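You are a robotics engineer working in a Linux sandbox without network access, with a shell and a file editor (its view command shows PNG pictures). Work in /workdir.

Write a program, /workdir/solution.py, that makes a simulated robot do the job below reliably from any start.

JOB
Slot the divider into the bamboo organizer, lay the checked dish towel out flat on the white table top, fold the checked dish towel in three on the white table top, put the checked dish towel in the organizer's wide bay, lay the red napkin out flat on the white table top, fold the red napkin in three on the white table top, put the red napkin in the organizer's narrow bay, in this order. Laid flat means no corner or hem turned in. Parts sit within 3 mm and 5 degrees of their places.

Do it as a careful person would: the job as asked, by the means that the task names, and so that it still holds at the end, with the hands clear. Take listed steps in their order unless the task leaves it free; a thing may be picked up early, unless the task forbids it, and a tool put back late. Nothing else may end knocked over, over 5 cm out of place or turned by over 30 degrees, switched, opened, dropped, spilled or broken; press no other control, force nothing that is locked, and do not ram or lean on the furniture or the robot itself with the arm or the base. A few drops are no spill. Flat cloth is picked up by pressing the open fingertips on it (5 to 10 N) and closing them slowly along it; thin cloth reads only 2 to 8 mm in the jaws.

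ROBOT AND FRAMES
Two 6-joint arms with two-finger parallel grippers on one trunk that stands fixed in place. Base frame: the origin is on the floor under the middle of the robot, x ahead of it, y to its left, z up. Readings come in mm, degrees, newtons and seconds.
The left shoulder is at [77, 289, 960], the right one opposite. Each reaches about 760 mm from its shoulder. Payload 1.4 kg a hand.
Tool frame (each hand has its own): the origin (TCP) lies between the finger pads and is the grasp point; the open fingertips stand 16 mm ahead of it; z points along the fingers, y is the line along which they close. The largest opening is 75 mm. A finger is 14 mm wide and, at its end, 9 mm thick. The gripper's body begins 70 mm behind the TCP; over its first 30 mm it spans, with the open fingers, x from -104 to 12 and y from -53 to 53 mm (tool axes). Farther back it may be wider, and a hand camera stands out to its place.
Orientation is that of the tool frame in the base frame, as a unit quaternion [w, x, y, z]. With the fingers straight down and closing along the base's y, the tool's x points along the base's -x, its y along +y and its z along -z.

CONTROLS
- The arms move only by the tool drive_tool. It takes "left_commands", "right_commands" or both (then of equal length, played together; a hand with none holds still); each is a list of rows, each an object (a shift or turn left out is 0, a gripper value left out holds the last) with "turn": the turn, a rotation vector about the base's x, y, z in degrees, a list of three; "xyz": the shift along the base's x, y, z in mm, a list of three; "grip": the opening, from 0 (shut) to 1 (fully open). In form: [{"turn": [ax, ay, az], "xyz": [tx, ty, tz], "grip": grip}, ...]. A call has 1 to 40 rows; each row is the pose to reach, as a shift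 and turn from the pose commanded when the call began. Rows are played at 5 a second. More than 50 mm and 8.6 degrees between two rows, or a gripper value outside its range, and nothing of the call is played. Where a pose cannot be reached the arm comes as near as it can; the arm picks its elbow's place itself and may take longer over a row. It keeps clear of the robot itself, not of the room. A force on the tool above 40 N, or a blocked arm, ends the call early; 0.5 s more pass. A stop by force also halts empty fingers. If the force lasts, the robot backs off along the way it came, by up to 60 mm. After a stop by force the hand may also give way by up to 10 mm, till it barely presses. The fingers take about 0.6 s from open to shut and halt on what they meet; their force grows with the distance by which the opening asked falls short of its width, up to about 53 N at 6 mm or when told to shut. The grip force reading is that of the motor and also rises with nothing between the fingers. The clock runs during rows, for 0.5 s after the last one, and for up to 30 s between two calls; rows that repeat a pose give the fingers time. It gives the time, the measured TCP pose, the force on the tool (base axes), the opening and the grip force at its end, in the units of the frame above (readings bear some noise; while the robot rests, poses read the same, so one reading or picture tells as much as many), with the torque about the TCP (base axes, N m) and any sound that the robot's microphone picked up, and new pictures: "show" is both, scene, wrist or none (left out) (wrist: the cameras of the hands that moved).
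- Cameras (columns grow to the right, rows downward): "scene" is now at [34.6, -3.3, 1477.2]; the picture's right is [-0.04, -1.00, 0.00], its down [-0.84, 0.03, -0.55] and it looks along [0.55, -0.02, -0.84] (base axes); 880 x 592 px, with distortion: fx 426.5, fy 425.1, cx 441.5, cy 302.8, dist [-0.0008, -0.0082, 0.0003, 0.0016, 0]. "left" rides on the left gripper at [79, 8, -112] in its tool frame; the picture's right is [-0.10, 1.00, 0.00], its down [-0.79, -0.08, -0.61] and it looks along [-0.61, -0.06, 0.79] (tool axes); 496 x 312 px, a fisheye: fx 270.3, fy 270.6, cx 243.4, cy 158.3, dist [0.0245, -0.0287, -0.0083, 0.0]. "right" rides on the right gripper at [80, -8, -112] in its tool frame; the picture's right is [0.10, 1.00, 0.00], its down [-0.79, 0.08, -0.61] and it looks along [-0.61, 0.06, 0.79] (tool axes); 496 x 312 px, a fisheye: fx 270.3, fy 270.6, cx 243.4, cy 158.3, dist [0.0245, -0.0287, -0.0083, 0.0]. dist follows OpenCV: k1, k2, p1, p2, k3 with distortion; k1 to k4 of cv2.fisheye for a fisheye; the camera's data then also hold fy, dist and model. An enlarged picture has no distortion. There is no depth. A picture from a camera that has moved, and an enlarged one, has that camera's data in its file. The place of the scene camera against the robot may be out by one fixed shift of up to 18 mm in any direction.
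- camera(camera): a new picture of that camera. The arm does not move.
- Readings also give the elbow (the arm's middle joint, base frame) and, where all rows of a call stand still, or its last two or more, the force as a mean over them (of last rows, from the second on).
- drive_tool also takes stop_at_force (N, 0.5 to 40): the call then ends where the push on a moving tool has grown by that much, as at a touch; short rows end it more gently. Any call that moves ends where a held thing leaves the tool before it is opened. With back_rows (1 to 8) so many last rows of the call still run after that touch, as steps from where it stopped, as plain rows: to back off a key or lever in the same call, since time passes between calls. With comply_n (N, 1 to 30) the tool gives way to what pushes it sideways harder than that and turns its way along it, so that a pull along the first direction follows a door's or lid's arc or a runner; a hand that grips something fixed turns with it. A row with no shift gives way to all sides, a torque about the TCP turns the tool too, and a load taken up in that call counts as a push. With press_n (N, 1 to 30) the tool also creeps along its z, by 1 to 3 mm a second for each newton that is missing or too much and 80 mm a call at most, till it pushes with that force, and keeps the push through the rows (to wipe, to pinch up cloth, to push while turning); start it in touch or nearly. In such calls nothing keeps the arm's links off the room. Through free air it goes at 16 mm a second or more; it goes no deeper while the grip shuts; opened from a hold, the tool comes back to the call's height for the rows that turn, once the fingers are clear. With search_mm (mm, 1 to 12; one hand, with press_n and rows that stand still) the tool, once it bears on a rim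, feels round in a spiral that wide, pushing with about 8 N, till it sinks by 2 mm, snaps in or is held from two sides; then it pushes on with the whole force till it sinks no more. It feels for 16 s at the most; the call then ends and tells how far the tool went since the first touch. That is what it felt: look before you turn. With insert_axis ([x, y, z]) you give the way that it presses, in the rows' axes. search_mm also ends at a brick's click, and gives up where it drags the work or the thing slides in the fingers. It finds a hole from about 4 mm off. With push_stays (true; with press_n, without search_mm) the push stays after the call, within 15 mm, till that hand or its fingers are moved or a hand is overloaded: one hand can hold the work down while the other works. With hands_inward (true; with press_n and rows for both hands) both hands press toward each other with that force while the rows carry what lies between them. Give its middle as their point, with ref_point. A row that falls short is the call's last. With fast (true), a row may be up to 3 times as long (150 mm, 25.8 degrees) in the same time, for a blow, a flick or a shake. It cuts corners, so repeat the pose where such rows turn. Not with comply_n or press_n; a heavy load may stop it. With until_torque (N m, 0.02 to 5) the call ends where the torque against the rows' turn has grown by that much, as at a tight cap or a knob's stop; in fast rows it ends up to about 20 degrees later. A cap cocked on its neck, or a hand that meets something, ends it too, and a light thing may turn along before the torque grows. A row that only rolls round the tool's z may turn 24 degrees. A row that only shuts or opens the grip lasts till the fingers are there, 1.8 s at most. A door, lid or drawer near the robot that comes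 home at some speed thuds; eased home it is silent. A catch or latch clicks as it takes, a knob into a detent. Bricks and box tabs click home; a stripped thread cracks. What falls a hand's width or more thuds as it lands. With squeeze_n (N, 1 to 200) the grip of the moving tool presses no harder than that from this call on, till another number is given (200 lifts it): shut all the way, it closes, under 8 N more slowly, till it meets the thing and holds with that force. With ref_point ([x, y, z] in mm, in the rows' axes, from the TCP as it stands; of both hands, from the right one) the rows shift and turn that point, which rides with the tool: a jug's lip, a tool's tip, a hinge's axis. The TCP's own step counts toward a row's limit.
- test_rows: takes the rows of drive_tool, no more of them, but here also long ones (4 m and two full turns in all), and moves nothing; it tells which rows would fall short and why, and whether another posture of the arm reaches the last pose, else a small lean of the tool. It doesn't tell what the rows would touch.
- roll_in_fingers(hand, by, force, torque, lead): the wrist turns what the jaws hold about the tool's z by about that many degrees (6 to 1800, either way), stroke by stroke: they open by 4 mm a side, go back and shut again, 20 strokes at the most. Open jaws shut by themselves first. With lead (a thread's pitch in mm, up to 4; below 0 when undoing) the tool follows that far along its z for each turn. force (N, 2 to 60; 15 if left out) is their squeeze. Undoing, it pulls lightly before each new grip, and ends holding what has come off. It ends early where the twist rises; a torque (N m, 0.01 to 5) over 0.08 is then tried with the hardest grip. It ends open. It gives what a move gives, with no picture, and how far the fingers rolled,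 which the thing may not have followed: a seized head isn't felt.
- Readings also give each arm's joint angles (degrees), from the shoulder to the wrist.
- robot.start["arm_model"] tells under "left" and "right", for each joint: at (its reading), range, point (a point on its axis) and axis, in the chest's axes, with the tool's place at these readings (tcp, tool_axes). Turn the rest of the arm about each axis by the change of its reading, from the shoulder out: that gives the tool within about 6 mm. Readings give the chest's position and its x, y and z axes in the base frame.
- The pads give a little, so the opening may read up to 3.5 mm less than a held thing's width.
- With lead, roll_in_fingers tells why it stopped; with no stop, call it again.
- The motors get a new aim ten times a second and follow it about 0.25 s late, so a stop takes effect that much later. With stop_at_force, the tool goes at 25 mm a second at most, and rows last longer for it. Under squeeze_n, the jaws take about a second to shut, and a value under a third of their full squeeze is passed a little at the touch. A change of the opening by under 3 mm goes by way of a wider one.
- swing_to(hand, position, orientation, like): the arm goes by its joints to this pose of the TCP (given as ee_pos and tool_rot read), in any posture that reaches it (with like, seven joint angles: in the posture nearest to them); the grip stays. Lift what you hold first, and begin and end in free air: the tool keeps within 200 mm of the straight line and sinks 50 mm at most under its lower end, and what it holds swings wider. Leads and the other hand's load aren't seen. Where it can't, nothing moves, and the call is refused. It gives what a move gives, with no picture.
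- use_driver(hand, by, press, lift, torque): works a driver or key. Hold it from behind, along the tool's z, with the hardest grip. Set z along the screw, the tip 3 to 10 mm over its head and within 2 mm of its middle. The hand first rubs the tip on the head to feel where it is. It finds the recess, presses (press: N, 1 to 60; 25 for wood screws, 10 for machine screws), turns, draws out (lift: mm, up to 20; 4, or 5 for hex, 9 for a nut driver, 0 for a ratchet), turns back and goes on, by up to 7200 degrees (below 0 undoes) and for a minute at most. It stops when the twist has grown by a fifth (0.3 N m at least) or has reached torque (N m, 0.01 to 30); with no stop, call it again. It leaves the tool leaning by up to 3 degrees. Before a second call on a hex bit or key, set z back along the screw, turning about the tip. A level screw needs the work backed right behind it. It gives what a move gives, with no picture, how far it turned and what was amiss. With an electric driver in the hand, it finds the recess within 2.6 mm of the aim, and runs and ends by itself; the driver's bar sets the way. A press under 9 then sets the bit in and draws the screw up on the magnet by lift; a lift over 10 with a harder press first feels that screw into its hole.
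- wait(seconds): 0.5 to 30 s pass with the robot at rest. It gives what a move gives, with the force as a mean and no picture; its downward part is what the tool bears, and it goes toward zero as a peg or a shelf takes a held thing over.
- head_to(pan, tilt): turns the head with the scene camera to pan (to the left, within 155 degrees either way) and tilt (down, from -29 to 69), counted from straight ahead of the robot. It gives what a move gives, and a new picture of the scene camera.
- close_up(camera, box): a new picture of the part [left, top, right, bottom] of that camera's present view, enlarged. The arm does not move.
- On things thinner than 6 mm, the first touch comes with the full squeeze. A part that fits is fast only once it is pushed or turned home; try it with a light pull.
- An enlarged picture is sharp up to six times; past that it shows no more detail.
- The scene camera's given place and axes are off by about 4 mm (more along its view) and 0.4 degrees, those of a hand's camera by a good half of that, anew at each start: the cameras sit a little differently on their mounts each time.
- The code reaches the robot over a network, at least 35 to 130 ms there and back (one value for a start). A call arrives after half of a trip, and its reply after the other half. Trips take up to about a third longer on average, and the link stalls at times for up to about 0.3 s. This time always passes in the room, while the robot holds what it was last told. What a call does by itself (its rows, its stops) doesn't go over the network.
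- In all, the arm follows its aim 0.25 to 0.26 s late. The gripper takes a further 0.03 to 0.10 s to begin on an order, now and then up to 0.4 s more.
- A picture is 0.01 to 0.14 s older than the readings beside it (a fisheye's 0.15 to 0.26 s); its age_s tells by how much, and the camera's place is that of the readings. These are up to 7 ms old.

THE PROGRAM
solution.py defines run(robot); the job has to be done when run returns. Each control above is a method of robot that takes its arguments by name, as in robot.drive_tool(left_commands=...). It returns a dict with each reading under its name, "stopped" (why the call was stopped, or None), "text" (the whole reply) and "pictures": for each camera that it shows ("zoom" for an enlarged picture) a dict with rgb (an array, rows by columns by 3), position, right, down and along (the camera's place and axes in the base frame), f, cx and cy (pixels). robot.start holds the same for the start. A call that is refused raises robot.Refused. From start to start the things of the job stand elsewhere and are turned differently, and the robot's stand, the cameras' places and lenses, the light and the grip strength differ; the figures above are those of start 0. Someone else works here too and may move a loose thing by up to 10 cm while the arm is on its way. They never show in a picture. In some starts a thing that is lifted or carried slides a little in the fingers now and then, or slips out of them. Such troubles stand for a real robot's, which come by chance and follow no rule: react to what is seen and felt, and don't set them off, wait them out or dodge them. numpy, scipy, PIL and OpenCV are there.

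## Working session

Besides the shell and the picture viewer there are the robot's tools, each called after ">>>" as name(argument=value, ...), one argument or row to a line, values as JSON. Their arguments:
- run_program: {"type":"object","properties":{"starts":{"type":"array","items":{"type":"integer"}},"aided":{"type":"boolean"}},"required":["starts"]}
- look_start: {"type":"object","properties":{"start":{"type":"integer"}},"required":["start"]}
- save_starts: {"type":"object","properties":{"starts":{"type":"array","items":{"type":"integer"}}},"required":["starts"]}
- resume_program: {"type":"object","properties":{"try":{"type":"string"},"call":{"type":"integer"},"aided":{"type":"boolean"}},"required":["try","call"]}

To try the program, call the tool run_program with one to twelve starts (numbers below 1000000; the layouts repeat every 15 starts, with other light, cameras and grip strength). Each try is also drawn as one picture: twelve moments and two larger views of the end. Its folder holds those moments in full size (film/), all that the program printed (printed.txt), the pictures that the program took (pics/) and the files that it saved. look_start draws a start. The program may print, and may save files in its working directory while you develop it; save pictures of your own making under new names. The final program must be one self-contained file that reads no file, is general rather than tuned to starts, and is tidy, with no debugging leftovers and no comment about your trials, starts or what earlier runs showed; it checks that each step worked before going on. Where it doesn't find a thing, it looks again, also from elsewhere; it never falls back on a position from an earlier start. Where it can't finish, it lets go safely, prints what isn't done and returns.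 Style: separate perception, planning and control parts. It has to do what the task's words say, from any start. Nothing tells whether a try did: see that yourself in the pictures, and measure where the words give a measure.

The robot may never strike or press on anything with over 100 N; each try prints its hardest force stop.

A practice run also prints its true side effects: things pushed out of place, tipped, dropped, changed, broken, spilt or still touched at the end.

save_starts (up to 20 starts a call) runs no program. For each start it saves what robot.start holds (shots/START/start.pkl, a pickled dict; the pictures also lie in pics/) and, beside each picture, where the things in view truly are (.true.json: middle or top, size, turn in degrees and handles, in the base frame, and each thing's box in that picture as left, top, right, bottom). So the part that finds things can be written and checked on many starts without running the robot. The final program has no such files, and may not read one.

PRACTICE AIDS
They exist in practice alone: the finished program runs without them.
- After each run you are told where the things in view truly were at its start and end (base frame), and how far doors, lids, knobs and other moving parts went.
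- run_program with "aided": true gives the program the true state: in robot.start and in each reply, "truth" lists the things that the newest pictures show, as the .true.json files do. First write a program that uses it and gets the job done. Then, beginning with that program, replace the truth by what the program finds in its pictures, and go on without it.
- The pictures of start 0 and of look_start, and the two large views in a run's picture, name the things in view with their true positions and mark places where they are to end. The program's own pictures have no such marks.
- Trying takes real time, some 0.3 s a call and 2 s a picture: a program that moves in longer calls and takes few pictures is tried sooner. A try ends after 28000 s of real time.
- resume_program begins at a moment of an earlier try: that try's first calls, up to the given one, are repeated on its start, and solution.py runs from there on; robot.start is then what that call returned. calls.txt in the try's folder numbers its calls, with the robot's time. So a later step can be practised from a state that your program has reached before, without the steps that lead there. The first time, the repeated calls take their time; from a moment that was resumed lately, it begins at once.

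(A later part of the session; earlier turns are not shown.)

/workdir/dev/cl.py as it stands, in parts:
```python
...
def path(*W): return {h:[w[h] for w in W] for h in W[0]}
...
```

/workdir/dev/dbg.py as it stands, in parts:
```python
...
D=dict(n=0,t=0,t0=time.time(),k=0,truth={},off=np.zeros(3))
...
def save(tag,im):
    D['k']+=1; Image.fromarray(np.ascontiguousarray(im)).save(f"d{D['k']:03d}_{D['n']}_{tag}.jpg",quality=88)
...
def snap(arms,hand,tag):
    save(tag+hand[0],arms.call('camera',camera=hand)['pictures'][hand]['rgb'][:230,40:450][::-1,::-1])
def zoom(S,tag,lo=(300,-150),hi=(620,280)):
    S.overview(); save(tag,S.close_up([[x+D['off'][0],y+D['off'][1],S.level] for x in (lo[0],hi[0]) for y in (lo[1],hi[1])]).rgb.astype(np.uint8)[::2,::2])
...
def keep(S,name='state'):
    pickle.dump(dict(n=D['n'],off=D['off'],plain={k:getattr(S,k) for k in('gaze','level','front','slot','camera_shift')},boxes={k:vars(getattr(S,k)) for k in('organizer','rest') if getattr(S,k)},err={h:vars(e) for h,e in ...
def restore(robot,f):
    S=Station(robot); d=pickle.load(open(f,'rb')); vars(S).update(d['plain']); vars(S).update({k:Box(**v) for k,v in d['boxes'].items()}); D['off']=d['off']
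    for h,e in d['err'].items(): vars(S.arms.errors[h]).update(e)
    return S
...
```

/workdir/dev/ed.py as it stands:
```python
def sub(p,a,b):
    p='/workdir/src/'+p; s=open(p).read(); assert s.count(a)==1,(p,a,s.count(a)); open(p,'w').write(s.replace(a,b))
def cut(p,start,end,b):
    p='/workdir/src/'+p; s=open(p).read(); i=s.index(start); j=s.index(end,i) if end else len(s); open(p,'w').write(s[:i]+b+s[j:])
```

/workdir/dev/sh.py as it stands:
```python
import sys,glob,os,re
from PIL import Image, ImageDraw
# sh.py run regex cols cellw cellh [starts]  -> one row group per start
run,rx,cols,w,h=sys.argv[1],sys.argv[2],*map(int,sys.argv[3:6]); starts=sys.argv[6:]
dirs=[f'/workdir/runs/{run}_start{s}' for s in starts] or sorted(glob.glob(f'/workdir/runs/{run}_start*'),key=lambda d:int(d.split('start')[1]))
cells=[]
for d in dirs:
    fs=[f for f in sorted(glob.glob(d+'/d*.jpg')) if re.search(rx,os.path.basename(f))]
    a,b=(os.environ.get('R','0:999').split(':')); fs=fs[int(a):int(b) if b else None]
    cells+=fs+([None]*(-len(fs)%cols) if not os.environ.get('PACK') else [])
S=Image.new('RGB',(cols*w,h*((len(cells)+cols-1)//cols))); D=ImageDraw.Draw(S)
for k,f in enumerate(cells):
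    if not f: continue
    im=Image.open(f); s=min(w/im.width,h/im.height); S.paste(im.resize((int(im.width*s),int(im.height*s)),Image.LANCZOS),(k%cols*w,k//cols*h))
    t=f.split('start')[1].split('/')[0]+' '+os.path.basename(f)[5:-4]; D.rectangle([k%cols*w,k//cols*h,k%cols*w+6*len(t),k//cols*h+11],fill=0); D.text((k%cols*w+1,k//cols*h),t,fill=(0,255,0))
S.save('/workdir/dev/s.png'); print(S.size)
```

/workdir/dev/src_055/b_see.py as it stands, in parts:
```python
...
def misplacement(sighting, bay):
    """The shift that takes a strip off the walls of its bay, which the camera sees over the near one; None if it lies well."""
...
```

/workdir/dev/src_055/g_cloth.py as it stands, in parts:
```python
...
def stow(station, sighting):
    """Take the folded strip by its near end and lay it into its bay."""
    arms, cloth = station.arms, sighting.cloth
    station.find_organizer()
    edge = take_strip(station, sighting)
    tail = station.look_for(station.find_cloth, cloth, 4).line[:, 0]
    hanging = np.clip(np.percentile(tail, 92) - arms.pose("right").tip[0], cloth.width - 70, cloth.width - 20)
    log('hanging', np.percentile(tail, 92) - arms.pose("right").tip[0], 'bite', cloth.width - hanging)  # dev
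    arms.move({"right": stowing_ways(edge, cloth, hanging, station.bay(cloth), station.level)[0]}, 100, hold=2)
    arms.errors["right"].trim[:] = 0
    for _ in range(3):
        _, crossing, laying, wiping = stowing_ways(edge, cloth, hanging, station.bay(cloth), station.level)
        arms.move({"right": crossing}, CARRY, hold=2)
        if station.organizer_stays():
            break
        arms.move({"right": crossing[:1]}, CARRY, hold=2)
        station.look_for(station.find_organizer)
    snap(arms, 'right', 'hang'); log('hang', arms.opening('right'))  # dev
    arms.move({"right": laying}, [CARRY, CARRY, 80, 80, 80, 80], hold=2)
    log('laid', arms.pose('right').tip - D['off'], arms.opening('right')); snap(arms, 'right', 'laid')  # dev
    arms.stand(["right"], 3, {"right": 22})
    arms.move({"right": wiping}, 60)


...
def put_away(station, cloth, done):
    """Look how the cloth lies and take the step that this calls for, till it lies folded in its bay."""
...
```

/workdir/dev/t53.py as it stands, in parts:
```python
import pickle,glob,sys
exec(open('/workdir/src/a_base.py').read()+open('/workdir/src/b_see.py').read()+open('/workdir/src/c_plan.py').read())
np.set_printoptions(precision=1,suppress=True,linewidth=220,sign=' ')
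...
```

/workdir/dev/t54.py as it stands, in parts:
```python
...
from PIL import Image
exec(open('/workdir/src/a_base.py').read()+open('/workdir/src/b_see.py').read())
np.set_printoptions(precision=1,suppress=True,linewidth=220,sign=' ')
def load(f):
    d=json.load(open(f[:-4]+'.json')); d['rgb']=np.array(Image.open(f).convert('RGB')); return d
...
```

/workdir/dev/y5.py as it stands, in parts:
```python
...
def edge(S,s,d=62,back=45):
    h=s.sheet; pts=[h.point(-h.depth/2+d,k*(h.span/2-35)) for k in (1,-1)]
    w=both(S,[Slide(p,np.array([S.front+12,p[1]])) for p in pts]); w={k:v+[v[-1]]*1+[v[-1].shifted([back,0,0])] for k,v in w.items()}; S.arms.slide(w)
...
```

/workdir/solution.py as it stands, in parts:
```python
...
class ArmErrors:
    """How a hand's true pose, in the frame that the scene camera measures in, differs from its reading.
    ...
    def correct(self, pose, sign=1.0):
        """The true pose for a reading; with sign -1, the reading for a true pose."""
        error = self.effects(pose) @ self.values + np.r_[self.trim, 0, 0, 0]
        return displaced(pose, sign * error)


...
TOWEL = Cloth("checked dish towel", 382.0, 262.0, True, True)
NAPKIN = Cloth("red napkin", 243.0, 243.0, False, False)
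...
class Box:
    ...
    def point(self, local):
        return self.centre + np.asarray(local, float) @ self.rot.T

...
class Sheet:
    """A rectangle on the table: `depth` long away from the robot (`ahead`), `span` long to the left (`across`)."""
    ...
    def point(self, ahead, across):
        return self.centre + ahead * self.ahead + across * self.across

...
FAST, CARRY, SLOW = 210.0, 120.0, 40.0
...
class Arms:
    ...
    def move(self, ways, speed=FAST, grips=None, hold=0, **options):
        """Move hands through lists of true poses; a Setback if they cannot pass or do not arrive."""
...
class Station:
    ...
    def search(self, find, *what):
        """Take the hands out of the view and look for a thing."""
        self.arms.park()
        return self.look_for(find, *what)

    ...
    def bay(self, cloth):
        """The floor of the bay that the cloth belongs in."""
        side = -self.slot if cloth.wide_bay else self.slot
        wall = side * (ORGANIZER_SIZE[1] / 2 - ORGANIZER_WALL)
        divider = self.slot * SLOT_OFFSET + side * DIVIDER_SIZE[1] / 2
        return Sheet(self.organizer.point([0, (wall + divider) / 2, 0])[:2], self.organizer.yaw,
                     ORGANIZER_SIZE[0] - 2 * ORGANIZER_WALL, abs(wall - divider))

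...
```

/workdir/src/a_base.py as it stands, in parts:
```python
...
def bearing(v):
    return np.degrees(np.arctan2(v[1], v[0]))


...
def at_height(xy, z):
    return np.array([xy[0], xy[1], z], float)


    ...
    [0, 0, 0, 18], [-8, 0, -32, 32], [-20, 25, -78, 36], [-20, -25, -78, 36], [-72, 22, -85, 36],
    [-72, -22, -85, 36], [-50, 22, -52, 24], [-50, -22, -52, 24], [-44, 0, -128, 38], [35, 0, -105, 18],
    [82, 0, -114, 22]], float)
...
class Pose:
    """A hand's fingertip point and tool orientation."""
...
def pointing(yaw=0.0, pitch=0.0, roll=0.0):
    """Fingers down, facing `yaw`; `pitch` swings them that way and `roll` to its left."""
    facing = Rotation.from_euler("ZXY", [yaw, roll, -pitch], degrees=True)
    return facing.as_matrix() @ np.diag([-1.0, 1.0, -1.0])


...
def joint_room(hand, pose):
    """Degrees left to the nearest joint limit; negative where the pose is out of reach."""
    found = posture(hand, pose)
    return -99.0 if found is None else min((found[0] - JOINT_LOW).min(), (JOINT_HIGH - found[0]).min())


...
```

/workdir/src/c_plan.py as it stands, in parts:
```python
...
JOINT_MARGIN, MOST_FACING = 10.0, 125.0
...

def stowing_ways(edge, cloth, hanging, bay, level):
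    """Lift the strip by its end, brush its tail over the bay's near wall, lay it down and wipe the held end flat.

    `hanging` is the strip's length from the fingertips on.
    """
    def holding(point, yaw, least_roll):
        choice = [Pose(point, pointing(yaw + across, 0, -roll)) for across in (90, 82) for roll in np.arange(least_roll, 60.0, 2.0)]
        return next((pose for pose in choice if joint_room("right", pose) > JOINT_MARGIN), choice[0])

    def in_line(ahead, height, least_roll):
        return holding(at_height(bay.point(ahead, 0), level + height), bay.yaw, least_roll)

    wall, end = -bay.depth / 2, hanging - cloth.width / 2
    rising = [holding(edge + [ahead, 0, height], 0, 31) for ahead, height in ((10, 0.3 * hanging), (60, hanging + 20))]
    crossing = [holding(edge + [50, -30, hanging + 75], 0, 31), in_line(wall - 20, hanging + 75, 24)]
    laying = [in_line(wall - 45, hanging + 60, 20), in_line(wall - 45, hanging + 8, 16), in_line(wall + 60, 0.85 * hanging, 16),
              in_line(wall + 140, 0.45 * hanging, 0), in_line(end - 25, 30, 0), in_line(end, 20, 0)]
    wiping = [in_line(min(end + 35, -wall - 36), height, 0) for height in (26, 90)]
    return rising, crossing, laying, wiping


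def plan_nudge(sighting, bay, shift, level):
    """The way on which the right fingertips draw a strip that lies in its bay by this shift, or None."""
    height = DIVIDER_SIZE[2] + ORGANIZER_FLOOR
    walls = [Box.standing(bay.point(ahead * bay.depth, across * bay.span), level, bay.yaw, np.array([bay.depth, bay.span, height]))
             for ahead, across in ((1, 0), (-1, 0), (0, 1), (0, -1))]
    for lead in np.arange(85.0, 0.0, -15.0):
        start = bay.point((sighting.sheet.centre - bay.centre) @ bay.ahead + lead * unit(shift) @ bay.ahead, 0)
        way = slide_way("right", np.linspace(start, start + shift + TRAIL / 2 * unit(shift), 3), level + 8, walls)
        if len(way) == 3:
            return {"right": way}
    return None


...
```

```bash
cd /workdir; cat > /tmp/e.py <<'E'
exec(open('dev/ed.py').read())
sub('a_base.py','[-50, 22, -52, 24], [-50, -22, -52, 24]','[-50, 22, -52, 29], [-50, -22, -52, 29]')
cut('c_plan.py','def stowing_ways','def plan_nudge','''def stowing_ways(edge, cloth, hanging, bay, level):
    """Lift the strip by its end, let it down before the table, draw it in over the bay's near wall and wipe the held end flat.

    `hanging` is the strip's length from the fingertips on. Its layers spring apart as it hangs; the wall shuts them again.
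    """
    def holding(point, yaw, least_roll):
        choice = [Pose(point, pointing(yaw + across, 0, -roll)) for across in (90, 82, 74) for roll in np.arange(least_roll, 60.0, 2.0)]
        return max(choice, key=lambda pose: min(joint_room("right", pose), JOINT_MARGIN))

    def in_line(ahead, height, least_roll=0):
        return holding(at_height(bay.point(ahead, 0), level + height), bay.yaw, least_roll)

    wall, end = -bay.depth / 2, hanging - cloth.width / 2
    before = min(wall - 30, (edge[:2] - bay.centre)[0] - 42)
    rising = [holding(edge + [ahead, 0, height], 0, 31) for ahead, height in ((10, 0.3 * hanging), (60, hanging + 20))]
    crossing = [holding(edge + [50, -30, hanging + 75], 0, 31), in_line(wall - 20, hanging + 75, 24)]
    laying = [in_line(before + 10, hanging + 50), in_line(before, hanging), in_line(before, 110), in_line(before + 20, 72),
              in_line(wall + 60, 68), in_line(end - 60, 55), in_line(end - 20, 30), in_line(end, 20)]
    wiping = [in_line(min(end + 35, -wall - 36), height) for height in (26, 90)]
    return rising, crossing, laying, wiping


''')
sub('g_cloth.py','''    arms.move({"right": laying}, [CARRY, CARRY, 80, 80, 80, 80], hold=2)
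''','''    arms.move({"right": laying[:4]}, CARRY, hold=2); snap(arms, 'right', 'low')  # dev
    arms.move({"right": laying[4:5]}, 80); snap(arms, 'right', 'mid'); laying = laying[5:]  # dev
    arms.move({"right": laying}, 80, hold=2)
''')
sub('g_cloth.py','''    arms.move({"right": wiping}, 60)
''','''    snap(arms, 'right', 'open'); zoom(station, 'open', (320, -480), (680, -160))  # dev
    arms.move({"right": wiping}, 60)
    snap(arms, 'right', 'wiped')  # dev
''')
E
python3 /tmp/e.py; cat > dev/y9.py <<'E'
@guarded
def run(robot):
    S=restore(robot,'/workdir/runs/055_start3012/foldc.pkl'); s=S.search(S.find_cloth,TOWEL,6); stow(S,s); S.search(S.find_cloth,TOWEL,9); zoom(S,'done',(320,-480),(680,-160)); keep(S,'s1')
    done=Counter(); put_away(S,NAPKIN,done)
E
dev/mk.sh dbg.py y9.py; python3 -c "
import pickle
for n in ('foldc','foldr'): print(pickle.load(open(f'runs/055_start3012/{n}.pkl','rb'))['n'])"; sed -n 140,150p runs/055_start3012/calls.txt
cat > dev/t62.py <<'E'
import sys; sys.path.insert(0,'/workdir')
from solution import *
for y,c,h in ((-260,TOWEL,242),(-406,NAPKIN,222)):
    W=stowing_ways(np.array([295.,60,740]),c,h,Sheet(np.array([485.,y]),0,300,115),740)
    for p in W[1]+W[2]+W[3]: print(p.tip,round(joint_room('right',p)),p.rot[:,2].round(2),round(bearing(-p.rot[:,0])))
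E
python3 dev/t62.py
```

```text
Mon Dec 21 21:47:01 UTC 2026
147
262
140 202.4 s camera
141 202.5 s camera
142 204.2 s drive_tool
143 206.2 s drive_tool
144 210.7 s drive_tool
145 210.8 s camera
146 211.0 s close_up
147 211.2 s close_up
148 211.4 s close_up
149 215.6 s drive_tool
150 216.8 s drive_tool
[ 345.   30. 1057.] 11 [ 0.7 -0.  -0.8] 90
[ 315. -260. 1057.] 11 [ 0.4 -0.  -0.9] 90
[ 263. -260. 1032.] 11 [ 0.4 -0.  -0.9] 90
[ 253. -260.  982.] 11 [ 0.2 -0.  -1. ] 90
[ 253. -260.  850.] 35 [ 0.  0. -1.] 90
[ 273. -260.  812.] 35 [ 0.  0. -1.] 90
[ 395. -260.  808.] 40 [ 0.  0. -1.] 90
[ 536. -260.  795.] 21 [ 0.  0. -1.] 90
[ 576. -260.  770.] 16 [ 0. -0. -1.] 90
[ 596. -260.  760.] 15 [ 0.1 -0.  -1. ] 90
[ 599. -260.  766.] 12 [ 0.1 -0.  -1. ] 90
[ 599. -260.  830.] 17 [ 0.2 -0.  -1. ] 90
[ 345.   30. 1037.] 12 [ 0.6 -0.  -0.8] 90
[ 315. -406. 1037.] 11 [ 0.4 -0.  -0.9] 90
[ 263. -406. 1012.] 11 [ 0.3 -0.  -0.9] 82
[ 253. -406.  962.] 10 [ 0.1 -0.  -1. ] 82
[ 253. -406.  850.] 10 [ 0.  0. -1.] 90
[ 273. -406.  812.] 12 [ 0.  0. -1.] 90
[ 395. -406.  808.] 18 [ 0.  0. -1.] 90
[ 525.5 -406.   795. ] 20 [ 0.  0. -1.] 90
[ 565.5 -406.   770. ] 17 [ 0.  0. -1.] 90
[ 585.5 -406.   760. ] 11 [ 0. -0. -1.] 90
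[ 599. -406.  766.] 15 [ 0.1 -0.  -1. ] 90
[ 599. -406.  830.] 12 [ 0.1 -0.  -1. ] 90
```

```bash
cd /workdir; tail -8 solution.py; ls runs | tail -4; grep -n "def stowing_ways" -A22 src/c_plan.py | head -30
```

```text
        fcntl.flock(f,fcntl.LOCK_EX); L=f.read().strip().split('\n'); f.seek(0); f.truncate(); f.write('\n'.join(L[1:]))
    log(L[0]); return eval('dict('+L[0]+')')
def side_view(A,tag):
    save(tag,A.call('close_up',camera='scene',box=[290,190,590,490])['pictures']['zoom']['rgb'][::2,::2]); snap(A,'right',tag)
@guarded
def run(robot):
    S=restore(robot,'/workdir/runs/055_start3012/foldc.pkl'); s=S.search(S.find_cloth,TOWEL,6); stow(S,s); S.search(S.find_cloth,TOWEL,9); zoom(S,'done',(320,-480),(680,-160)); keep(S,'s1')
    done=Counter(); put_away(S,NAPKIN,done)
056_start1
056_start2
057_start1
057_start2
263:def stowing_ways(edge, cloth, hanging, bay, level):
264-    """Lift the strip by its end, let it down before the table, draw it in over the bay's near wall and wipe the held end flat.
265-
266-    `hanging` is the strip's length from the fingertips on. Its layers spring apart as it hangs; the wall shuts them again.
267-    """
268-    def holding(point, yaw, least_roll):
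269-        choice = [Pose(point, pointing(yaw + across, 0, -roll)) for across in (90, 82, 74) for roll in np.arange(least_roll, 60.0, 2.0)]
270-        return max(choice, key=lambda pose: min(joint_room("right", pose), JOINT_MARGIN))
271-
272-    def in_line(ahead, height, least_roll=0):
273-        return holding(at_height(bay.point(ahead, 0), level + height), bay.yaw, least_roll)
274-
275-    wall, end = -bay.depth / 2, hanging - cloth.width / 2
276-    before = min(wall - 30, (edge[:2] - bay.centre)[0] - 42)
277-    rising = [holding(edge + [ahead, 0, height], 0, 31) for ahead, height in ((10, 0.3 * hanging), (60, hanging + 20))]
278-    crossing = [holding(edge + [50, -30, hanging + 75], 0, 31), in_line(wall - 20, hanging + 75, 24)]
279-    laying = [in_line(before + 10, hanging + 50), in_line(before, hanging), in_line(before, 110), in_line(before + 20, 72),
280-              in_line(wall + 60, 68), in_line(end - 60, 55), in_line(end - 20, 30), in_line(end, 20)]
281-    wiping = [in_line(min(end + 35, -wall - 36), height) for height in (26, 90)]
282-    return rising, crossing, laying, wiping
283-
284-
285-def plan_nudge(sighting, bay, shift, level):
```

>>> resume_program(
  try="055_start3012",
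  call=148,
)

```text
start 3012: the program ran to its end; ended at 505 s after 208 calls; force stops 0; side effects: none; picture: runs/058_start3012/film.png
truly, at the start (base frame, mm): bamboo divider middle [657.0, -8.0, 772.0], turned -93.0 degrees; checked dish towel middle [470.0, 50.0, 759.0]; white table top top [635.0, -22.0, 740.0], turned 90.0 degrees; organizer's wide bay top [485.0, -260.0, 744.0], turned 0.0 degrees; red napkin middle [466.0, 354.0, 762.0]; organizer's narrow bay top [485.0, -406.0, 744.0], turned 0.0 degrees; bamboo organizer middle [485.0, -322.0, 762.0], turned 0.0 degrees; slotted rest middle [657.0, -8.0, 751.0], turned -93.0 degrees
truly, at the end (base frame, mm): bamboo divider middle [744.0, -296.0, 771.0], turned -160.0 degrees; checked dish towel middle [737.0, -200.0, 749.0]; white table top top [635.0, -22.0, 740.0], turned 90.0 degrees; organizer's wide bay top [715.0, -217.0, 744.0], turned 20.0 degrees; red napkin middle [641.0, -394.0, 775.0]; organizer's narrow bay top [766.0, -353.0, 744.0], turned 20.0 degrees
```

```bash
cd /workdir; cut -c1-200 runs/058_start3012/log.txt | head -90; cat runs/058_start3012/printed.txt
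```

```text
[2 t=216] look che cover 0.36 c [453.9  19.6] [268.8 134. ] yaw -3.54 slack 249.76 fold 6.31 | true
[3 t=216] organizer [ 485. -322.] 0.11 1033.92
[3 t=216] slide {'right': (([378.1,  28.1]), ([326.5,  23.4]))}
[8 t=225] match right [-1.  1.] 0.95 z -2.2 off [ 0.3 -2.6]
[16 t=241] clamped 3.2
[18 t=241] look che cover 0.27 c [447.9  22.2] [200.3 135.8] yaw 2.23 slack 249.32 fold 65.73 | true
[18 t=241] hanging 248.59 bite 20.0
[22 t=249] organizer [ 485.  -321.9] 0.14 871.72
[23 t=249] hang 3.2
[28 t=260] laid [ 595.1 -259.6  761.1] 3.2
[38 t=269] look che cover 0.33 c [ 499.8 -260.8] [272.5 123. ] yaw 2.67 slack 282.1 fold 10.3 | true
[40 t=269] keep s1
[42 t=269] look red cover 0.27 c [474.  342.4] [108.7 126.4] yaw 26.89 slack inf fold 138.34 | true
[43 t=269] organizer [ 485.  -322.1] 0.13 935.85
[45 t=269] look red cover 0.27 c [477.  344.8] [109.1 127. ] yaw 27.07 slack inf fold 137.88 | true
[45 t=269] slide {'left': (([441. , 302.5]), ([343.1, -20.3]))}
[50 t=278] match left [3. 0.] 0.97 z -0.09 off [-3.1  1.3]
[55 t=289] look red cover 0.64 c [434.7  43. ] [158.9 236.2] yaw -27.81 slack inf fold 153.17 | true
[55 t=289] slide {'left': (([542.9,  95.6]), ([565.7, 203.5])), 'right': (([442.5, -77.3]), ([563.7, -12.5]))}
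[60 t=298] match left [3. 0.] 0.99 z -0.25 off [-3.1 -0.2]
[61 t=298] match right [-1. -1.] 0.96 z -2.07 off [0.7 1.2]
[66 t=307] look red cover 0.77 c [478.4  97.9] [191.  237.9] yaw -3.12 slack 51.99 fold 154.89 | true
[66 t=307] edge hang True
[66 t=307] slide {'left': (([523.8, 189.6]), ([524.6, 192.3])), 'right': (([510.4,   6.9]), ([521.8,  -0.9]))}
[71 t=317] match left [3. 1.] 0.99 z 0.63 off [-2.9 -1.8]
[72 t=317] match right [ 2. -1.] 0.98 z -3.24 off [-2.   0.8]
[77 t=330] look red cover 0.97 c [452.5  99.4] [238.8 241.1] yaw -3.34 slack 10.08 fold 158.05 | true
[77 t=330] slide {'left': (([361.6, 208.7]), ([344.5, 202.8])), 'right': (([348.9,   6.9]), ([343.3, -13. ]))}
[83 t=340] match left [1. 0.] 0.99 z -0.1 off [-1.2 -0.2]
[84 t=340] match right [-1. -1.] 0.98 z -3.11 off [1.8 0.2]
[89 t=347] look red cover 0.98 c [447.1  93.1] [240.2 240.7] yaw -0.9 slack 12.11 fold 157.73 | true
[89 t=347] slide {'left': (([559.4, 188.8]), ([565.7, 203.5])), 'right': (([346.5,  -6.2]), ([343.3, -13. ]))}
[94 t=355] match left [2. 0.] 0.99 z 0.53 off [-1.3 -0. ]
[95 t=355] match right [-1. -1.] 0.98 z -2.67 off [0.3 1.2]
[100 t=362] look red cover 0.99 c [451.7  95.3] [241.5 242.2] yaw -0.91 slack 3.54 fold 159.15 | true
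[100 t=362] keep flatr
[100 t=362] fold {'left': (([562.1, 134. ]), -1, (20.0)), 'right': (([348.6, 137.3]), -1, (32.0))}
[105 t=371] match left [ 4. -1.] 0.93 z 1.35 off [-2.9  1. ]
[106 t=371] match right [-2.  1.] 0.97 z -4.65 off [5.9 1.5]
[111 t=385] pinched {'left': 1.9, 'right': 1.8}
[113 t=390] end {'left': (([561.7,  52.7, 758. ]), 1, 1.9), 'right': (([346.3,  57.1, 755.4]), 28, 1.8)}
[120 t=398] look red cover 0.32 c [453.9  69.2] [245.5  76. ] yaw -2.67 slack 167.01 fold 7.64 | true
[121 t=398] organizer [ 485.  -322.1] 0.14 943.91
[121 t=398] keep foldr
[122 t=398] organizer [ 485.  -322.1] 0.14 941.92
[122 t=398] slide {'right': (([389.5,  76.1]), ([326.2,  73.3]))}
[127 t=408] match right [0. 1.] 0.92 z -2.22 off [-0.5 -1.7]
[134 t=422]    ! stopped in row 13 (right hand): the held thing left the tool; the commanded pose is now the measured one
[136 t=424] clamped 2.5
[138 t=424] look red cover 0.24 c [431.1  69.8] [179.4  77.1] yaw 0.55 slack 165.9 fold 67.56 | true
[138 t=424] hanging 223.26 bite 20.0
[142 t=434] organizer [ 485.  -322.3] 0.18 845.72
[143 t=434] hang 2.5
[148 t=444] laid [ 590.4 -416.1  782.3] 2.5
[158 t=454] look red cover 0.33 c [ 515.7 -414.2] [242.4  78.8] yaw 3.51 slack inf fold 17.16 | true
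[159 t=454] organizer [ 527.2 -350.7] 19.91 108.22
[160 t=454] organizer [ 735.9 -274.4] 20.3 952.41
[160 t=454] keep foldr
[161 t=454] organizer [ 735.9 -274.4] 20.3 946.31
[161 t=454] slide {'right': (([ 455.4, -419.6]), ([ 327.8, -416.2]))}
[166 t=462] match right [ 0. -4.] 0.97 z -0.74 off [0.3 3.4]
[174 t=481] clamped 2.4
[176 t=481] look red cover 0.26 c [ 424.7 -417. ] [194.8  79.6] yaw -0.49 slack 164.66 fold 52.17 | true
[176 t=481] hanging 222.79 bite 20.21
[180 t=489] organizer [ 736.  -274.3] 20.34 963.95
[181 t=489] hang 2.4
[181 t=489] SETBACK the arms cannot pass along their ways
[186 t=501] look red cover 0.17 c [ 666.6 -421.5] [101.7  99.2] yaw 13.68 slack inf fold 145.33 | true
[187 t=501] organizer [ 736.6 -274.3] 20.41 933.07
[188 t=501] look red cover 0.17 c [ 664.2 -419.9] [101.1  98.7] yaw 13.93 slack inf fold 145.88 | true
[188 t=501] in bay -23.83 206.96 28.22 -27.44 [178.5  27.8]
[190 t=501] None
[190 t=501] SETBACK the fingers cannot reach the red napkin in its bay
[192 t=501] look red cover 0.17 c [ 666.5 -421.5] [101.6  99.1] yaw 13.68 slack inf fold 145.37 | true
[193 t=501] organizer [ 736.6 -274.3] 20.41 935.66
[194 t=501] look red cover 0.17 c [ 664.2 -419.9] [101.3  98.7] yaw 13.85 slack inf fold 145.75 | true
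[194 t=501] in bay -24.2 206.96 28.11 -27.45 [178.5  27.8]
[196 t=501] None
[196 t=501] SETBACK the fingers cannot reach the red napkin in its bay
[198 t=501] look red cover 0.17 c [ 666.6 -421.5] [101.6  99. ] yaw 13.67 slack inf fold 145.43 | true
[199 t=501] organizer [ 736.6 -274.3] 20.41 933.46
[200 t=501] look red cover 0.17 c [ 664.1 -419.9] [101.1  98.7] yaw 13.77 slack inf fold 145.92 | true
[200 t=501] in bay -24.19 206.95 28.33 -27.36 [178.5  27.8]
[202 t=501] None
[202 t=501] SETBACK the fingers cannot reach the red napkin in its bay
[204 t=501] look red cover 0.17 c [ 666.6 -421.5] [101.6  99.2] yaw 13.73 slack inf fold 145.35 | true
[205 t=501] organizer [ 736.6 -274.3] 20.41 935.66
[206 t=501] look red cover 0.17 c [ 664.2 -419.9] [101.1  98.7] yaw 13.91 slack inf fold 145.87 | true
[206 t=501] in bay -23.83 206.97 28.03 -27.45 [178.5  27.7]
[208 t=501] None
```

View /workdir/runs/058_start3012/film.png

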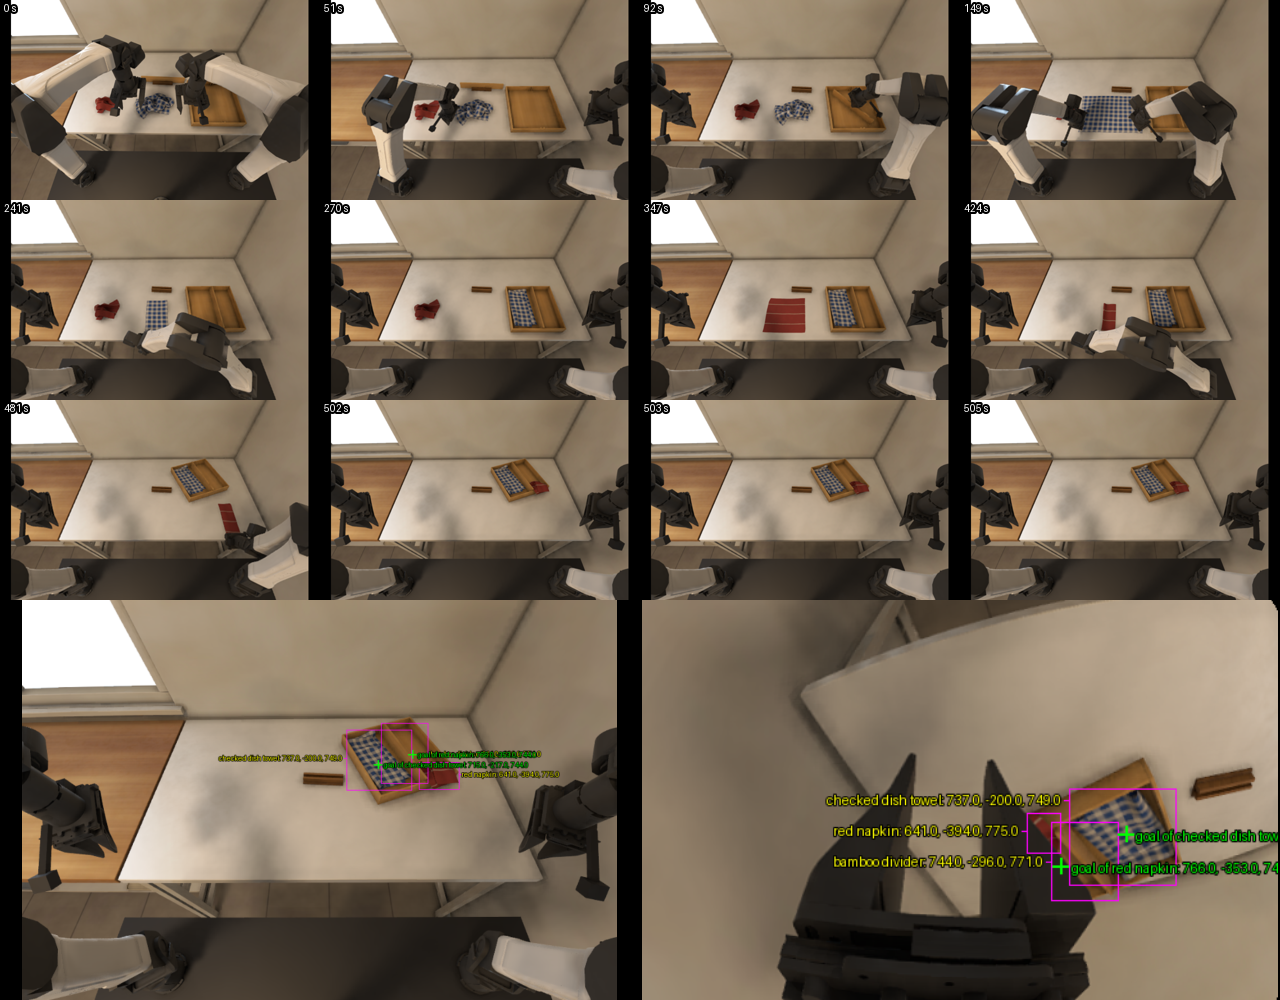

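```bash
cd /workdir; PACK=1 R=0:16 python3 dev/sh.py 058 'hangr|lowr|midr|laidr|open|wiped|done' 4 400 240
```

```text
(1600, 960)
```

View /workdir/dev/s.png

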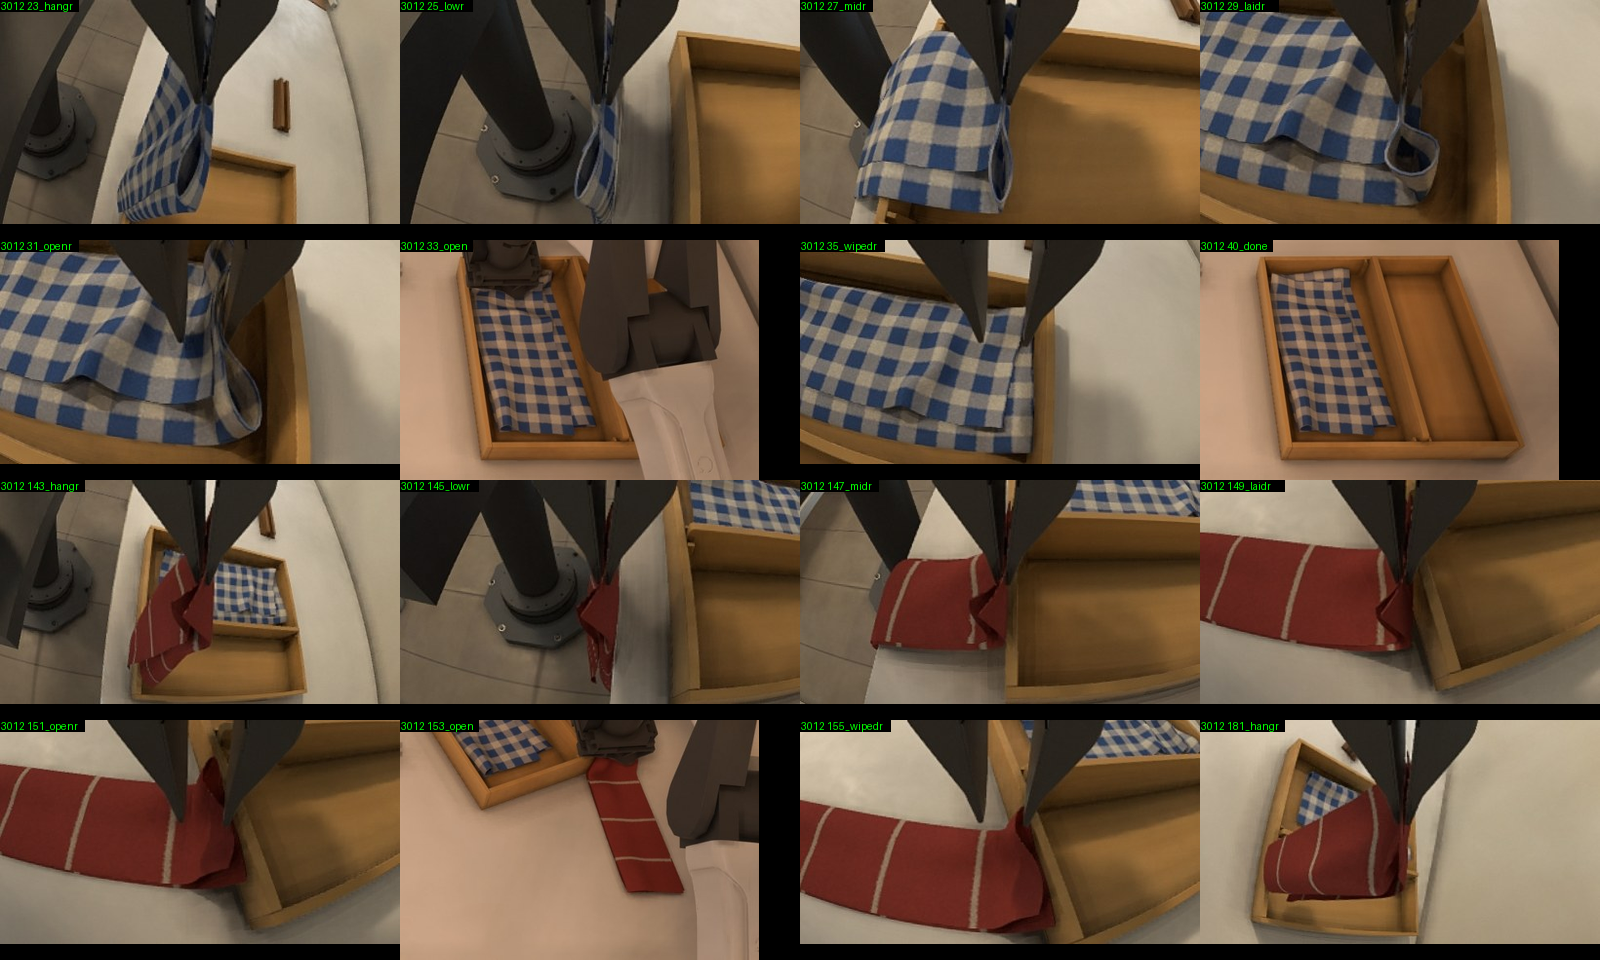

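```bash
cd /workdir; cat > dev/t63.py <<'E'
import sys; sys.path.insert(0,'/workdir')
from solution import *
import json,glob
d=sys.argv[1]; st=pickle.load(open(sys.argv[2],'rb')); E=ArmErrors('right'); vars(E).update(st['err']['right']); print(E.values,st['off'])
M=np.array([[0.10,1.0,0],[-0.79,0.08,-0.61],[-0.61,0.06,0.79]]); u,_,vt=np.linalg.svd(M); M=u@vt
for f in sorted(glob.glob(d+'/pics/*_right.json'))[1:]:
    j=json.load(open(f)); A=np.array([j['right'],j['down'],j['along']]); rot=A.T@M; tcp=np.array(j['position'])-rot@[80,-8,-112]; p=Pose(tcp+16*rot[:,2],rot); q=E.correct(p)
    print(os.path.basename(f),p.tip,q.tip-st['off'],q.rot[:,2].round(2),round(bearing(-q.rot[:,0])),round(joint_room('right',p)))
E
python3 dev/t63.py runs/058_start3012 runs/055_start3012/foldc.pkl; grep -n '!' runs/058_start3012/log.txt | head
```

```text
[  0.5  -0.   -0.2  -2.2  -1.1  -1.4 -12.   -2.2   0.9  -1.    0.3  -0. ] [-2.1 -2.7 -2. ]
190_right.json [299.7   9.4 735.3] [295.3  20.7 740.8] [ 0.4  0.  -0.9] 90 61
194_right.json [304.3   8.6 746.8] [299.2  19.8 752.8] [ 0.5 -0.  -0.9] 90 61
201_right.json [ 317.1 -265.6 1048.2] [ 317.4 -261.7 1056.4] [ 0.4 -0.  -0.9] 90 10
203_right.json [ 269.3 -265.5  808.6] [ 271.5 -262.   811.7] [-0. -0. -1.] 90 37
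205_right.json [ 392.9 -264.6  803.5] [ 395.1 -261.5  807.1] [-0.  0. -1.] 90 38
207_right.json [ 593.6 -263.6  755.7] [ 595.3 -259.8  760.8] [ 0.1  0.  -1. ] 90 5
209_right.json [ 594.6 -263.1  755.2] [ 596.3 -259.2  760.3] [ 0.1  0.  -1. ] 90 4
213_right.json [ 598.5 -264.4  820.4] [ 599.9 -260.5  826.4] [ 0.2  0.  -1. ] 90 8
240_right.json [442.4 -84.1 739.9] [443.3 -77.4 743.8] [ 0.1  0.2 -1. ] 75 44
252_right.json [511.6  -1.3 740.9] [511.3   6.6 745.8] [ 0.1  0.2 -1. ] 80 7
265_right.json [351.2  -2.4 741.2] [350.5   6.  745. ] [ 0.1  0.1 -1. ] 47 52
276_right.json [347.6 -14.8 741. ] [347.1  -6.6 744.8] [ 0.1  0.1 -1. ] 46 54
287_right.json [358.1 129.5 742.2] [353.5 139.  749.3] [ 0.5 -0.  -0.8] -1 40
297_right.json [348.4  50.  751. ] [345.5  56.9 760.4] [ 0.6  0.4 -0.7] -18 49
309_right.json [391.8  66.2 742.5] [390.2  75.2 746.5] [ 0.1  0.2 -1. ] 49 31
314_right.json [301.8  59.1 736.5] [296.5  70.6 741.9] [ 0.4  0.  -0.9] 90 52
319_right.json [304.3  58.3 746.9] [298.5  69.7 752.8] [ 0.5  0.  -0.9] 90 54
326_right.json [ 316.  -406.2 1028.5] [ 315.9 -408.8 1037.2] [ 0.4 -0.1 -0.9] 82 16
328_right.json [ 272.1 -402.9  807.5] [ 273.6 -406.4  811.8] [-0.  0. -1.] 89 14
330_right.json [ 384.8 -405.8  803.3] [ 386.9 -407.3  807.4] [-0. -0. -1.] 90 19
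332_right.json [ 588.8 -417.4  776.4] [ 590.8 -416.5  781.9] [ 0.1 -0.1 -1. ] 90 4
334_right.json [ 599.6 -419.5  775. ] [ 601.5 -418.4  781. ] [ 0.1 -0.1 -1. ] 90 3
338_right.json [ 591.  -396.1  799.7] [ 592.8 -395.3  805.4] [ 0.1  0.1 -1. ] 90 12
349_right.json [ 455.4 -417.3  741.5] [ 456.8 -421.4  745.3] [ 0.2 -0.1 -1. ] -18 52
354_right.json [ 295.8 -412.2  729.6] [ 295.7 -416.5  737.6] [ 0.4  0.  -0.9] 90 7
358_right.json [ 300.6 -413.9  743.7] [ 299.9 -418.3  752.6] [ 0.5  0.  -0.8] 90 7
365_right.json [ 606.7 -413.  1022.7] [ 604.6 -412.4 1034.7] [ 0.7  0.2 -0.7] 102 12
48:[134 t=422]    ! stopped in row 13 (right hand): the held thing left the tool; the commanded pose is now the measured one
```

```bash
cd /workdir; cat > /tmp/e.py <<'E'
exec(open('dev/ed.py').read())
sub('c_plan.py','''in_line(before, 110), in_line(before + 20, 72),
              in_line(wall + 60, 68), in_line(end - 60, 55)''','''in_line(before, 120), in_line(wall - 40, 98, -20),
              in_line(wall + 60, 92, -20), in_line(end - 70, 55, -10)''')
E
python3 /tmp/e.py; cat > dev/y9.py <<'E'
@guarded
def run(robot):
    S=restore(robot,'/workdir/runs/055_start3012/foldc.pkl'); s=S.search(S.find_cloth,NAPKIN,6); stow(S,s); misplacement(S.search(S.find_cloth,NAPKIN,9),S.bay(NAPKIN)); zoom(S,'done',(320,-480),(680,-160))
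E
dev/mk.sh dbg.py y9.py; python3 dev/t62.py | tail -12; sed -n 296,303p runs/058_start3012/calls.txt; grep -n "keep foldr" runs/058_start3012/log.txt
```

```text
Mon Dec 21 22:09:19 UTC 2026
[ 345.   30. 1037.] 12 [ 0.6 -0.  -0.8] 90
[ 315. -406. 1037.] 11 [ 0.4 -0.  -0.9] 90
[ 263. -406. 1012.] 11 [ 0.3 -0.  -0.9] 82
[ 253. -406.  962.] 10 [ 0.1 -0.  -1. ] 82
[ 253. -406.  860.] 10 [ 0.  0. -1.] 90
[ 295. -406.  838.] 17 [-0.3  0.  -0.9] 90
[ 395. -406.  832.] 11 [-0.3  0.  -0.9] 90
[ 515.5 -406.   795. ] 10 [-0.1  0.  -1. ] 90
[ 565.5 -406.   770. ] 17 [ 0.  0. -1.] 90
[ 585.5 -406.   760. ] 11 [ 0. -0. -1.] 90
[ 599. -406.  766.] 15 [ 0.1 -0.  -1. ] 90
[ 599. -406.  830.] 12 [ 0.1 -0.  -1. ] 90
296 444.5 s drive_tool
297 444.6 s camera
298 446.1 s drive_tool
299 446.1 s camera
300 446.2 s camera
301 446.4 s close_up
302 448.9 s drive_tool
303 449.0 s camera
44:[121 t=398] keep foldr
58:[160 t=454] keep foldr
```

```bash
cd /workdir; for r in 055 051; do for d in runs/${r}_start*; do grep -B2 'keep fold' $d/log.txt | grep look | sed "s/^/${d#*start} /" | cut -c1-120; done; done; PACK=1 python3 - <<'E'
import glob,os,re
from PIL import Image, ImageDraw
cells=[]
for d in sorted(glob.glob('/workdir/runs/055_start*')):
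    fs=sorted(glob.glob(d+'/d*.jpg')); B=[os.path.basename(f) for f in fs]
    cells+=[fs[i+1] for i,b in enumerate(B) if 'endr' in b]
cells=sorted(cells,key=lambda f:'lookr' in f); w,h=160,300
S=Image.new('RGB',(10*w,2*h)); D=ImageDraw.Draw(S)
for k,f in enumerate(cells[:20]):
    im=Image.open(f); s=min(w/im.width,h/im.height); S.paste(im.resize((int(im.width*s),int(im.height*s)),Image.LANCZOS),(k%10*w,k//10*h)); D.text((k%10*w,k//10*h),f.split('start')[1][:4],fill=(0,255,0))
S.save('/workdir/dev/s.png')
E
```

```text
3012 [146 t=211] look che cover 0.36 c [456.2  18.3] [268.1 133.7] yaw -3.01 slack 253.87 fold 7.58 | true
3012 [261 t=398] look red cover 0.33 c [442.9  70.7] [246.1  78.7] yaw 1.48 slack 165.33 fold 4.29 | true
3013 [151 t=212] look che cover 0.36 c [443.9  17.2] [268.7 134.3] yaw -4.02 slack 248.94 fold 6.04 | true
3013 [246 t=369] look red cover 0.33 c [443.   68.2] [246.5  80.1] yaw -0.35 slack 163.31 fold 2.93 | true
3014 [158 t=232] look che cover 0.36 c [447.8  25.7] [268.3 133.8] yaw -5.36 slack 248.87 fold 5.82 | true
3014 [308 t=478] look red cover 0.33 c [447.8  71.8] [245.7  79.3] yaw 1.77 slack 165.93 fold 3.72 | true
3015 [167 t=239] look che cover 0.34 c [428.4   5.2] [274.9 124.2] yaw -5.41 slack inf fold 13.78 | true
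3015 [321 t=470] look red cover 0.35 c [446.6  61.7] [244.7  84.2] yaw -7.82 slack 162.57 fold 4.03 | true
3016 [145 t=214] look che cover 0.36 c [447.8  11.7] [273.2 133.7] yaw -0.94 slack inf fold 7.19 | true
3016 [248 t=383] look red cover 0.33 c [449.4  73.7] [241.5  81.6] yaw 0.43 slack 173.25 fold 5.47 | true
3017 [158 t=238] look che cover 0.36 c [447.2  -5.7] [270.  132.5] yaw -8.48 slack 254.23 fold 12.09 | true
3017 [351 t=560] look red cover 0.34 c [434.   39.3] [245.3  81.4] yaw 5.19 slack 166.41 fold 7.02 | true
3018 [145 t=201] look che cover 0.36 c [452.2  29.1] [269.1 133.9] yaw -1.48 slack 249.78 fold 5.63 | true
3018 [245 t=363] look red cover 0.33 c [451.6  75.1] [245.6  79.2] yaw 0.06 slack 164.31 fold 3.76 | true
3019 [187 t=264] look che cover 0.36 c [440.7   8.7] [269.1 131.7] yaw -7.97 slack inf fold 9.87 | true
3019 [292 t=432] look red cover 0.32 c [446.9  66.9] [244.6  77.7] yaw 1.53 slack 165.31 fold 5.31 | true
3020 [225 t=338] look che cover 0.36 c [457.6   3.6] [279.5 129.9] yaw -8.31 slack 268.63 fold 13.51 | true
3020 [316 t=486] look red cover 0.33 c [453.   67.8] [247.2  80.2] yaw 1.48 slack 164.72 fold 2.8 | true
3021 [149 t=218] look che cover 0.34 c [432.2   1.7] [275.9 127.4] yaw -10.63 slack inf fold 18.59 | true
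3021 [250 t=380] look red cover 0.32 c [441.9  70.7] [243.4  78.4] yaw 4.02 slack 182.9 fold 4.64 | true
3000 [147 t=214] look che cover 0.36 c [438.3  -8.4] [276.1 129.5] yaw -3.83 slack 268.77 fold 12.16 | true
3000 [259 t=392] look red cover 0.33 c [439.1  70.3] [247.8  78.8] yaw 0.35 slack 164.35 fold 4.23 | true
3007 [307 t=408] look che cover 0.36 c [451.7  23. ] [268.  133.4] yaw -3.89 slack 250.23 fold 5.76 | true
3007 [444 t=623] look red cover 0.33 c [449.   71.2] [244.5  78.7] yaw 0.95 slack 166.24 fold 4.3 | true
3009 [155 t=224] look che cover 0.31 c [436.7  -7.1] [271.6 114.2] yaw -10.4 slack 281.02 fold 15.17 | true
3009 [267 t=401] look red cover 0.33 c [447.6  66.1] [246.3  79.4] yaw -0.93 slack 163.99 fold 3.58 | true
3010 [149 t=211] look che cover 0.35 c [438.2  -6.9] [271.1 129.6] yaw -2.98 slack inf fold 14.67 | true
3010 [260 t=386] look red cover 0.33 c [443.7  71.9] [245.6  78.6] yaw -0.64 slack 165.45 fold 4.42 | true
3011 [151 t=211] look che cover 0.36 c [452.1  22. ] [269.6 134.9] yaw -4.43 slack 247.08 fold 6.26 | true
3011 [241 t=364] look red cover 0.33 c [448.7  71.3] [245.9  79.5] yaw -0.61 slack 164.36 fold 3.49 | true
```

View /workdir/dev/s.png

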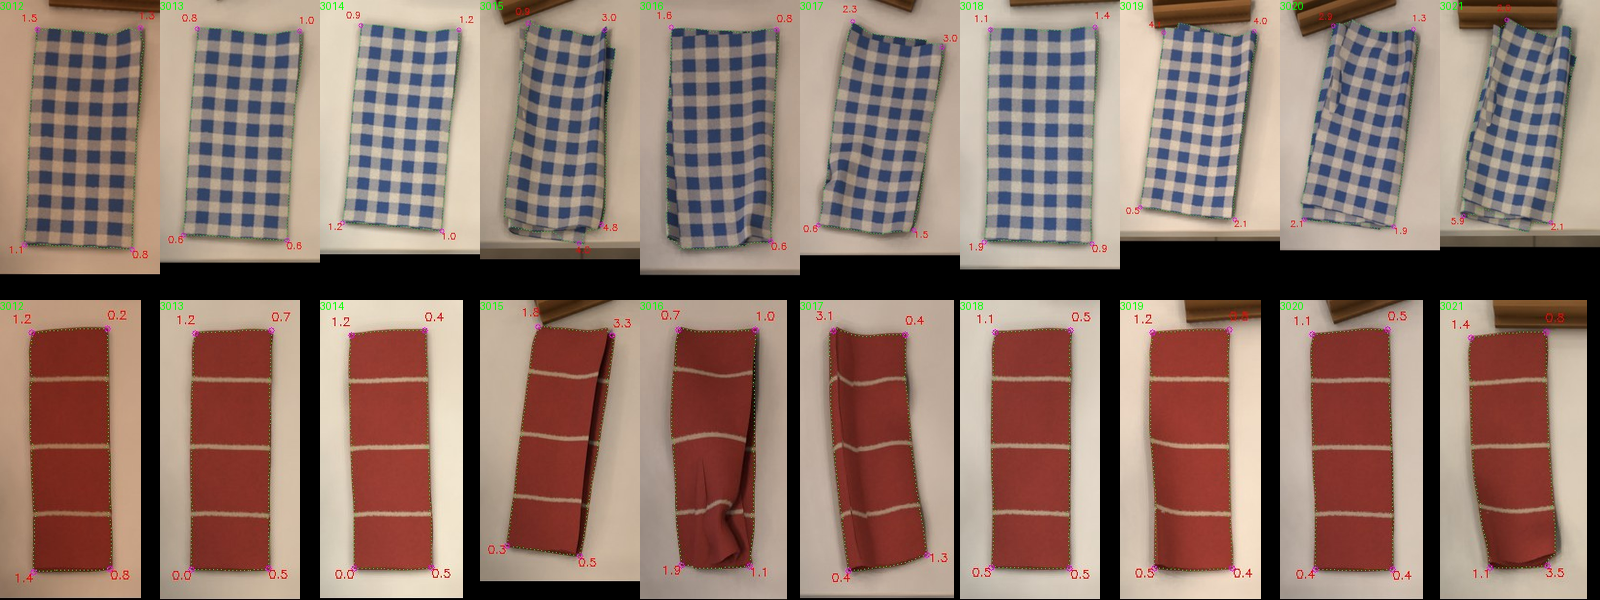

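```bash
cd /workdir; R=2:4 PACK=1 python3 dev/sh.py 055 'endl|endr' 4 400 230 3012 3016 3021 3013 3017 3015
```

```text
(1600, 690)
```

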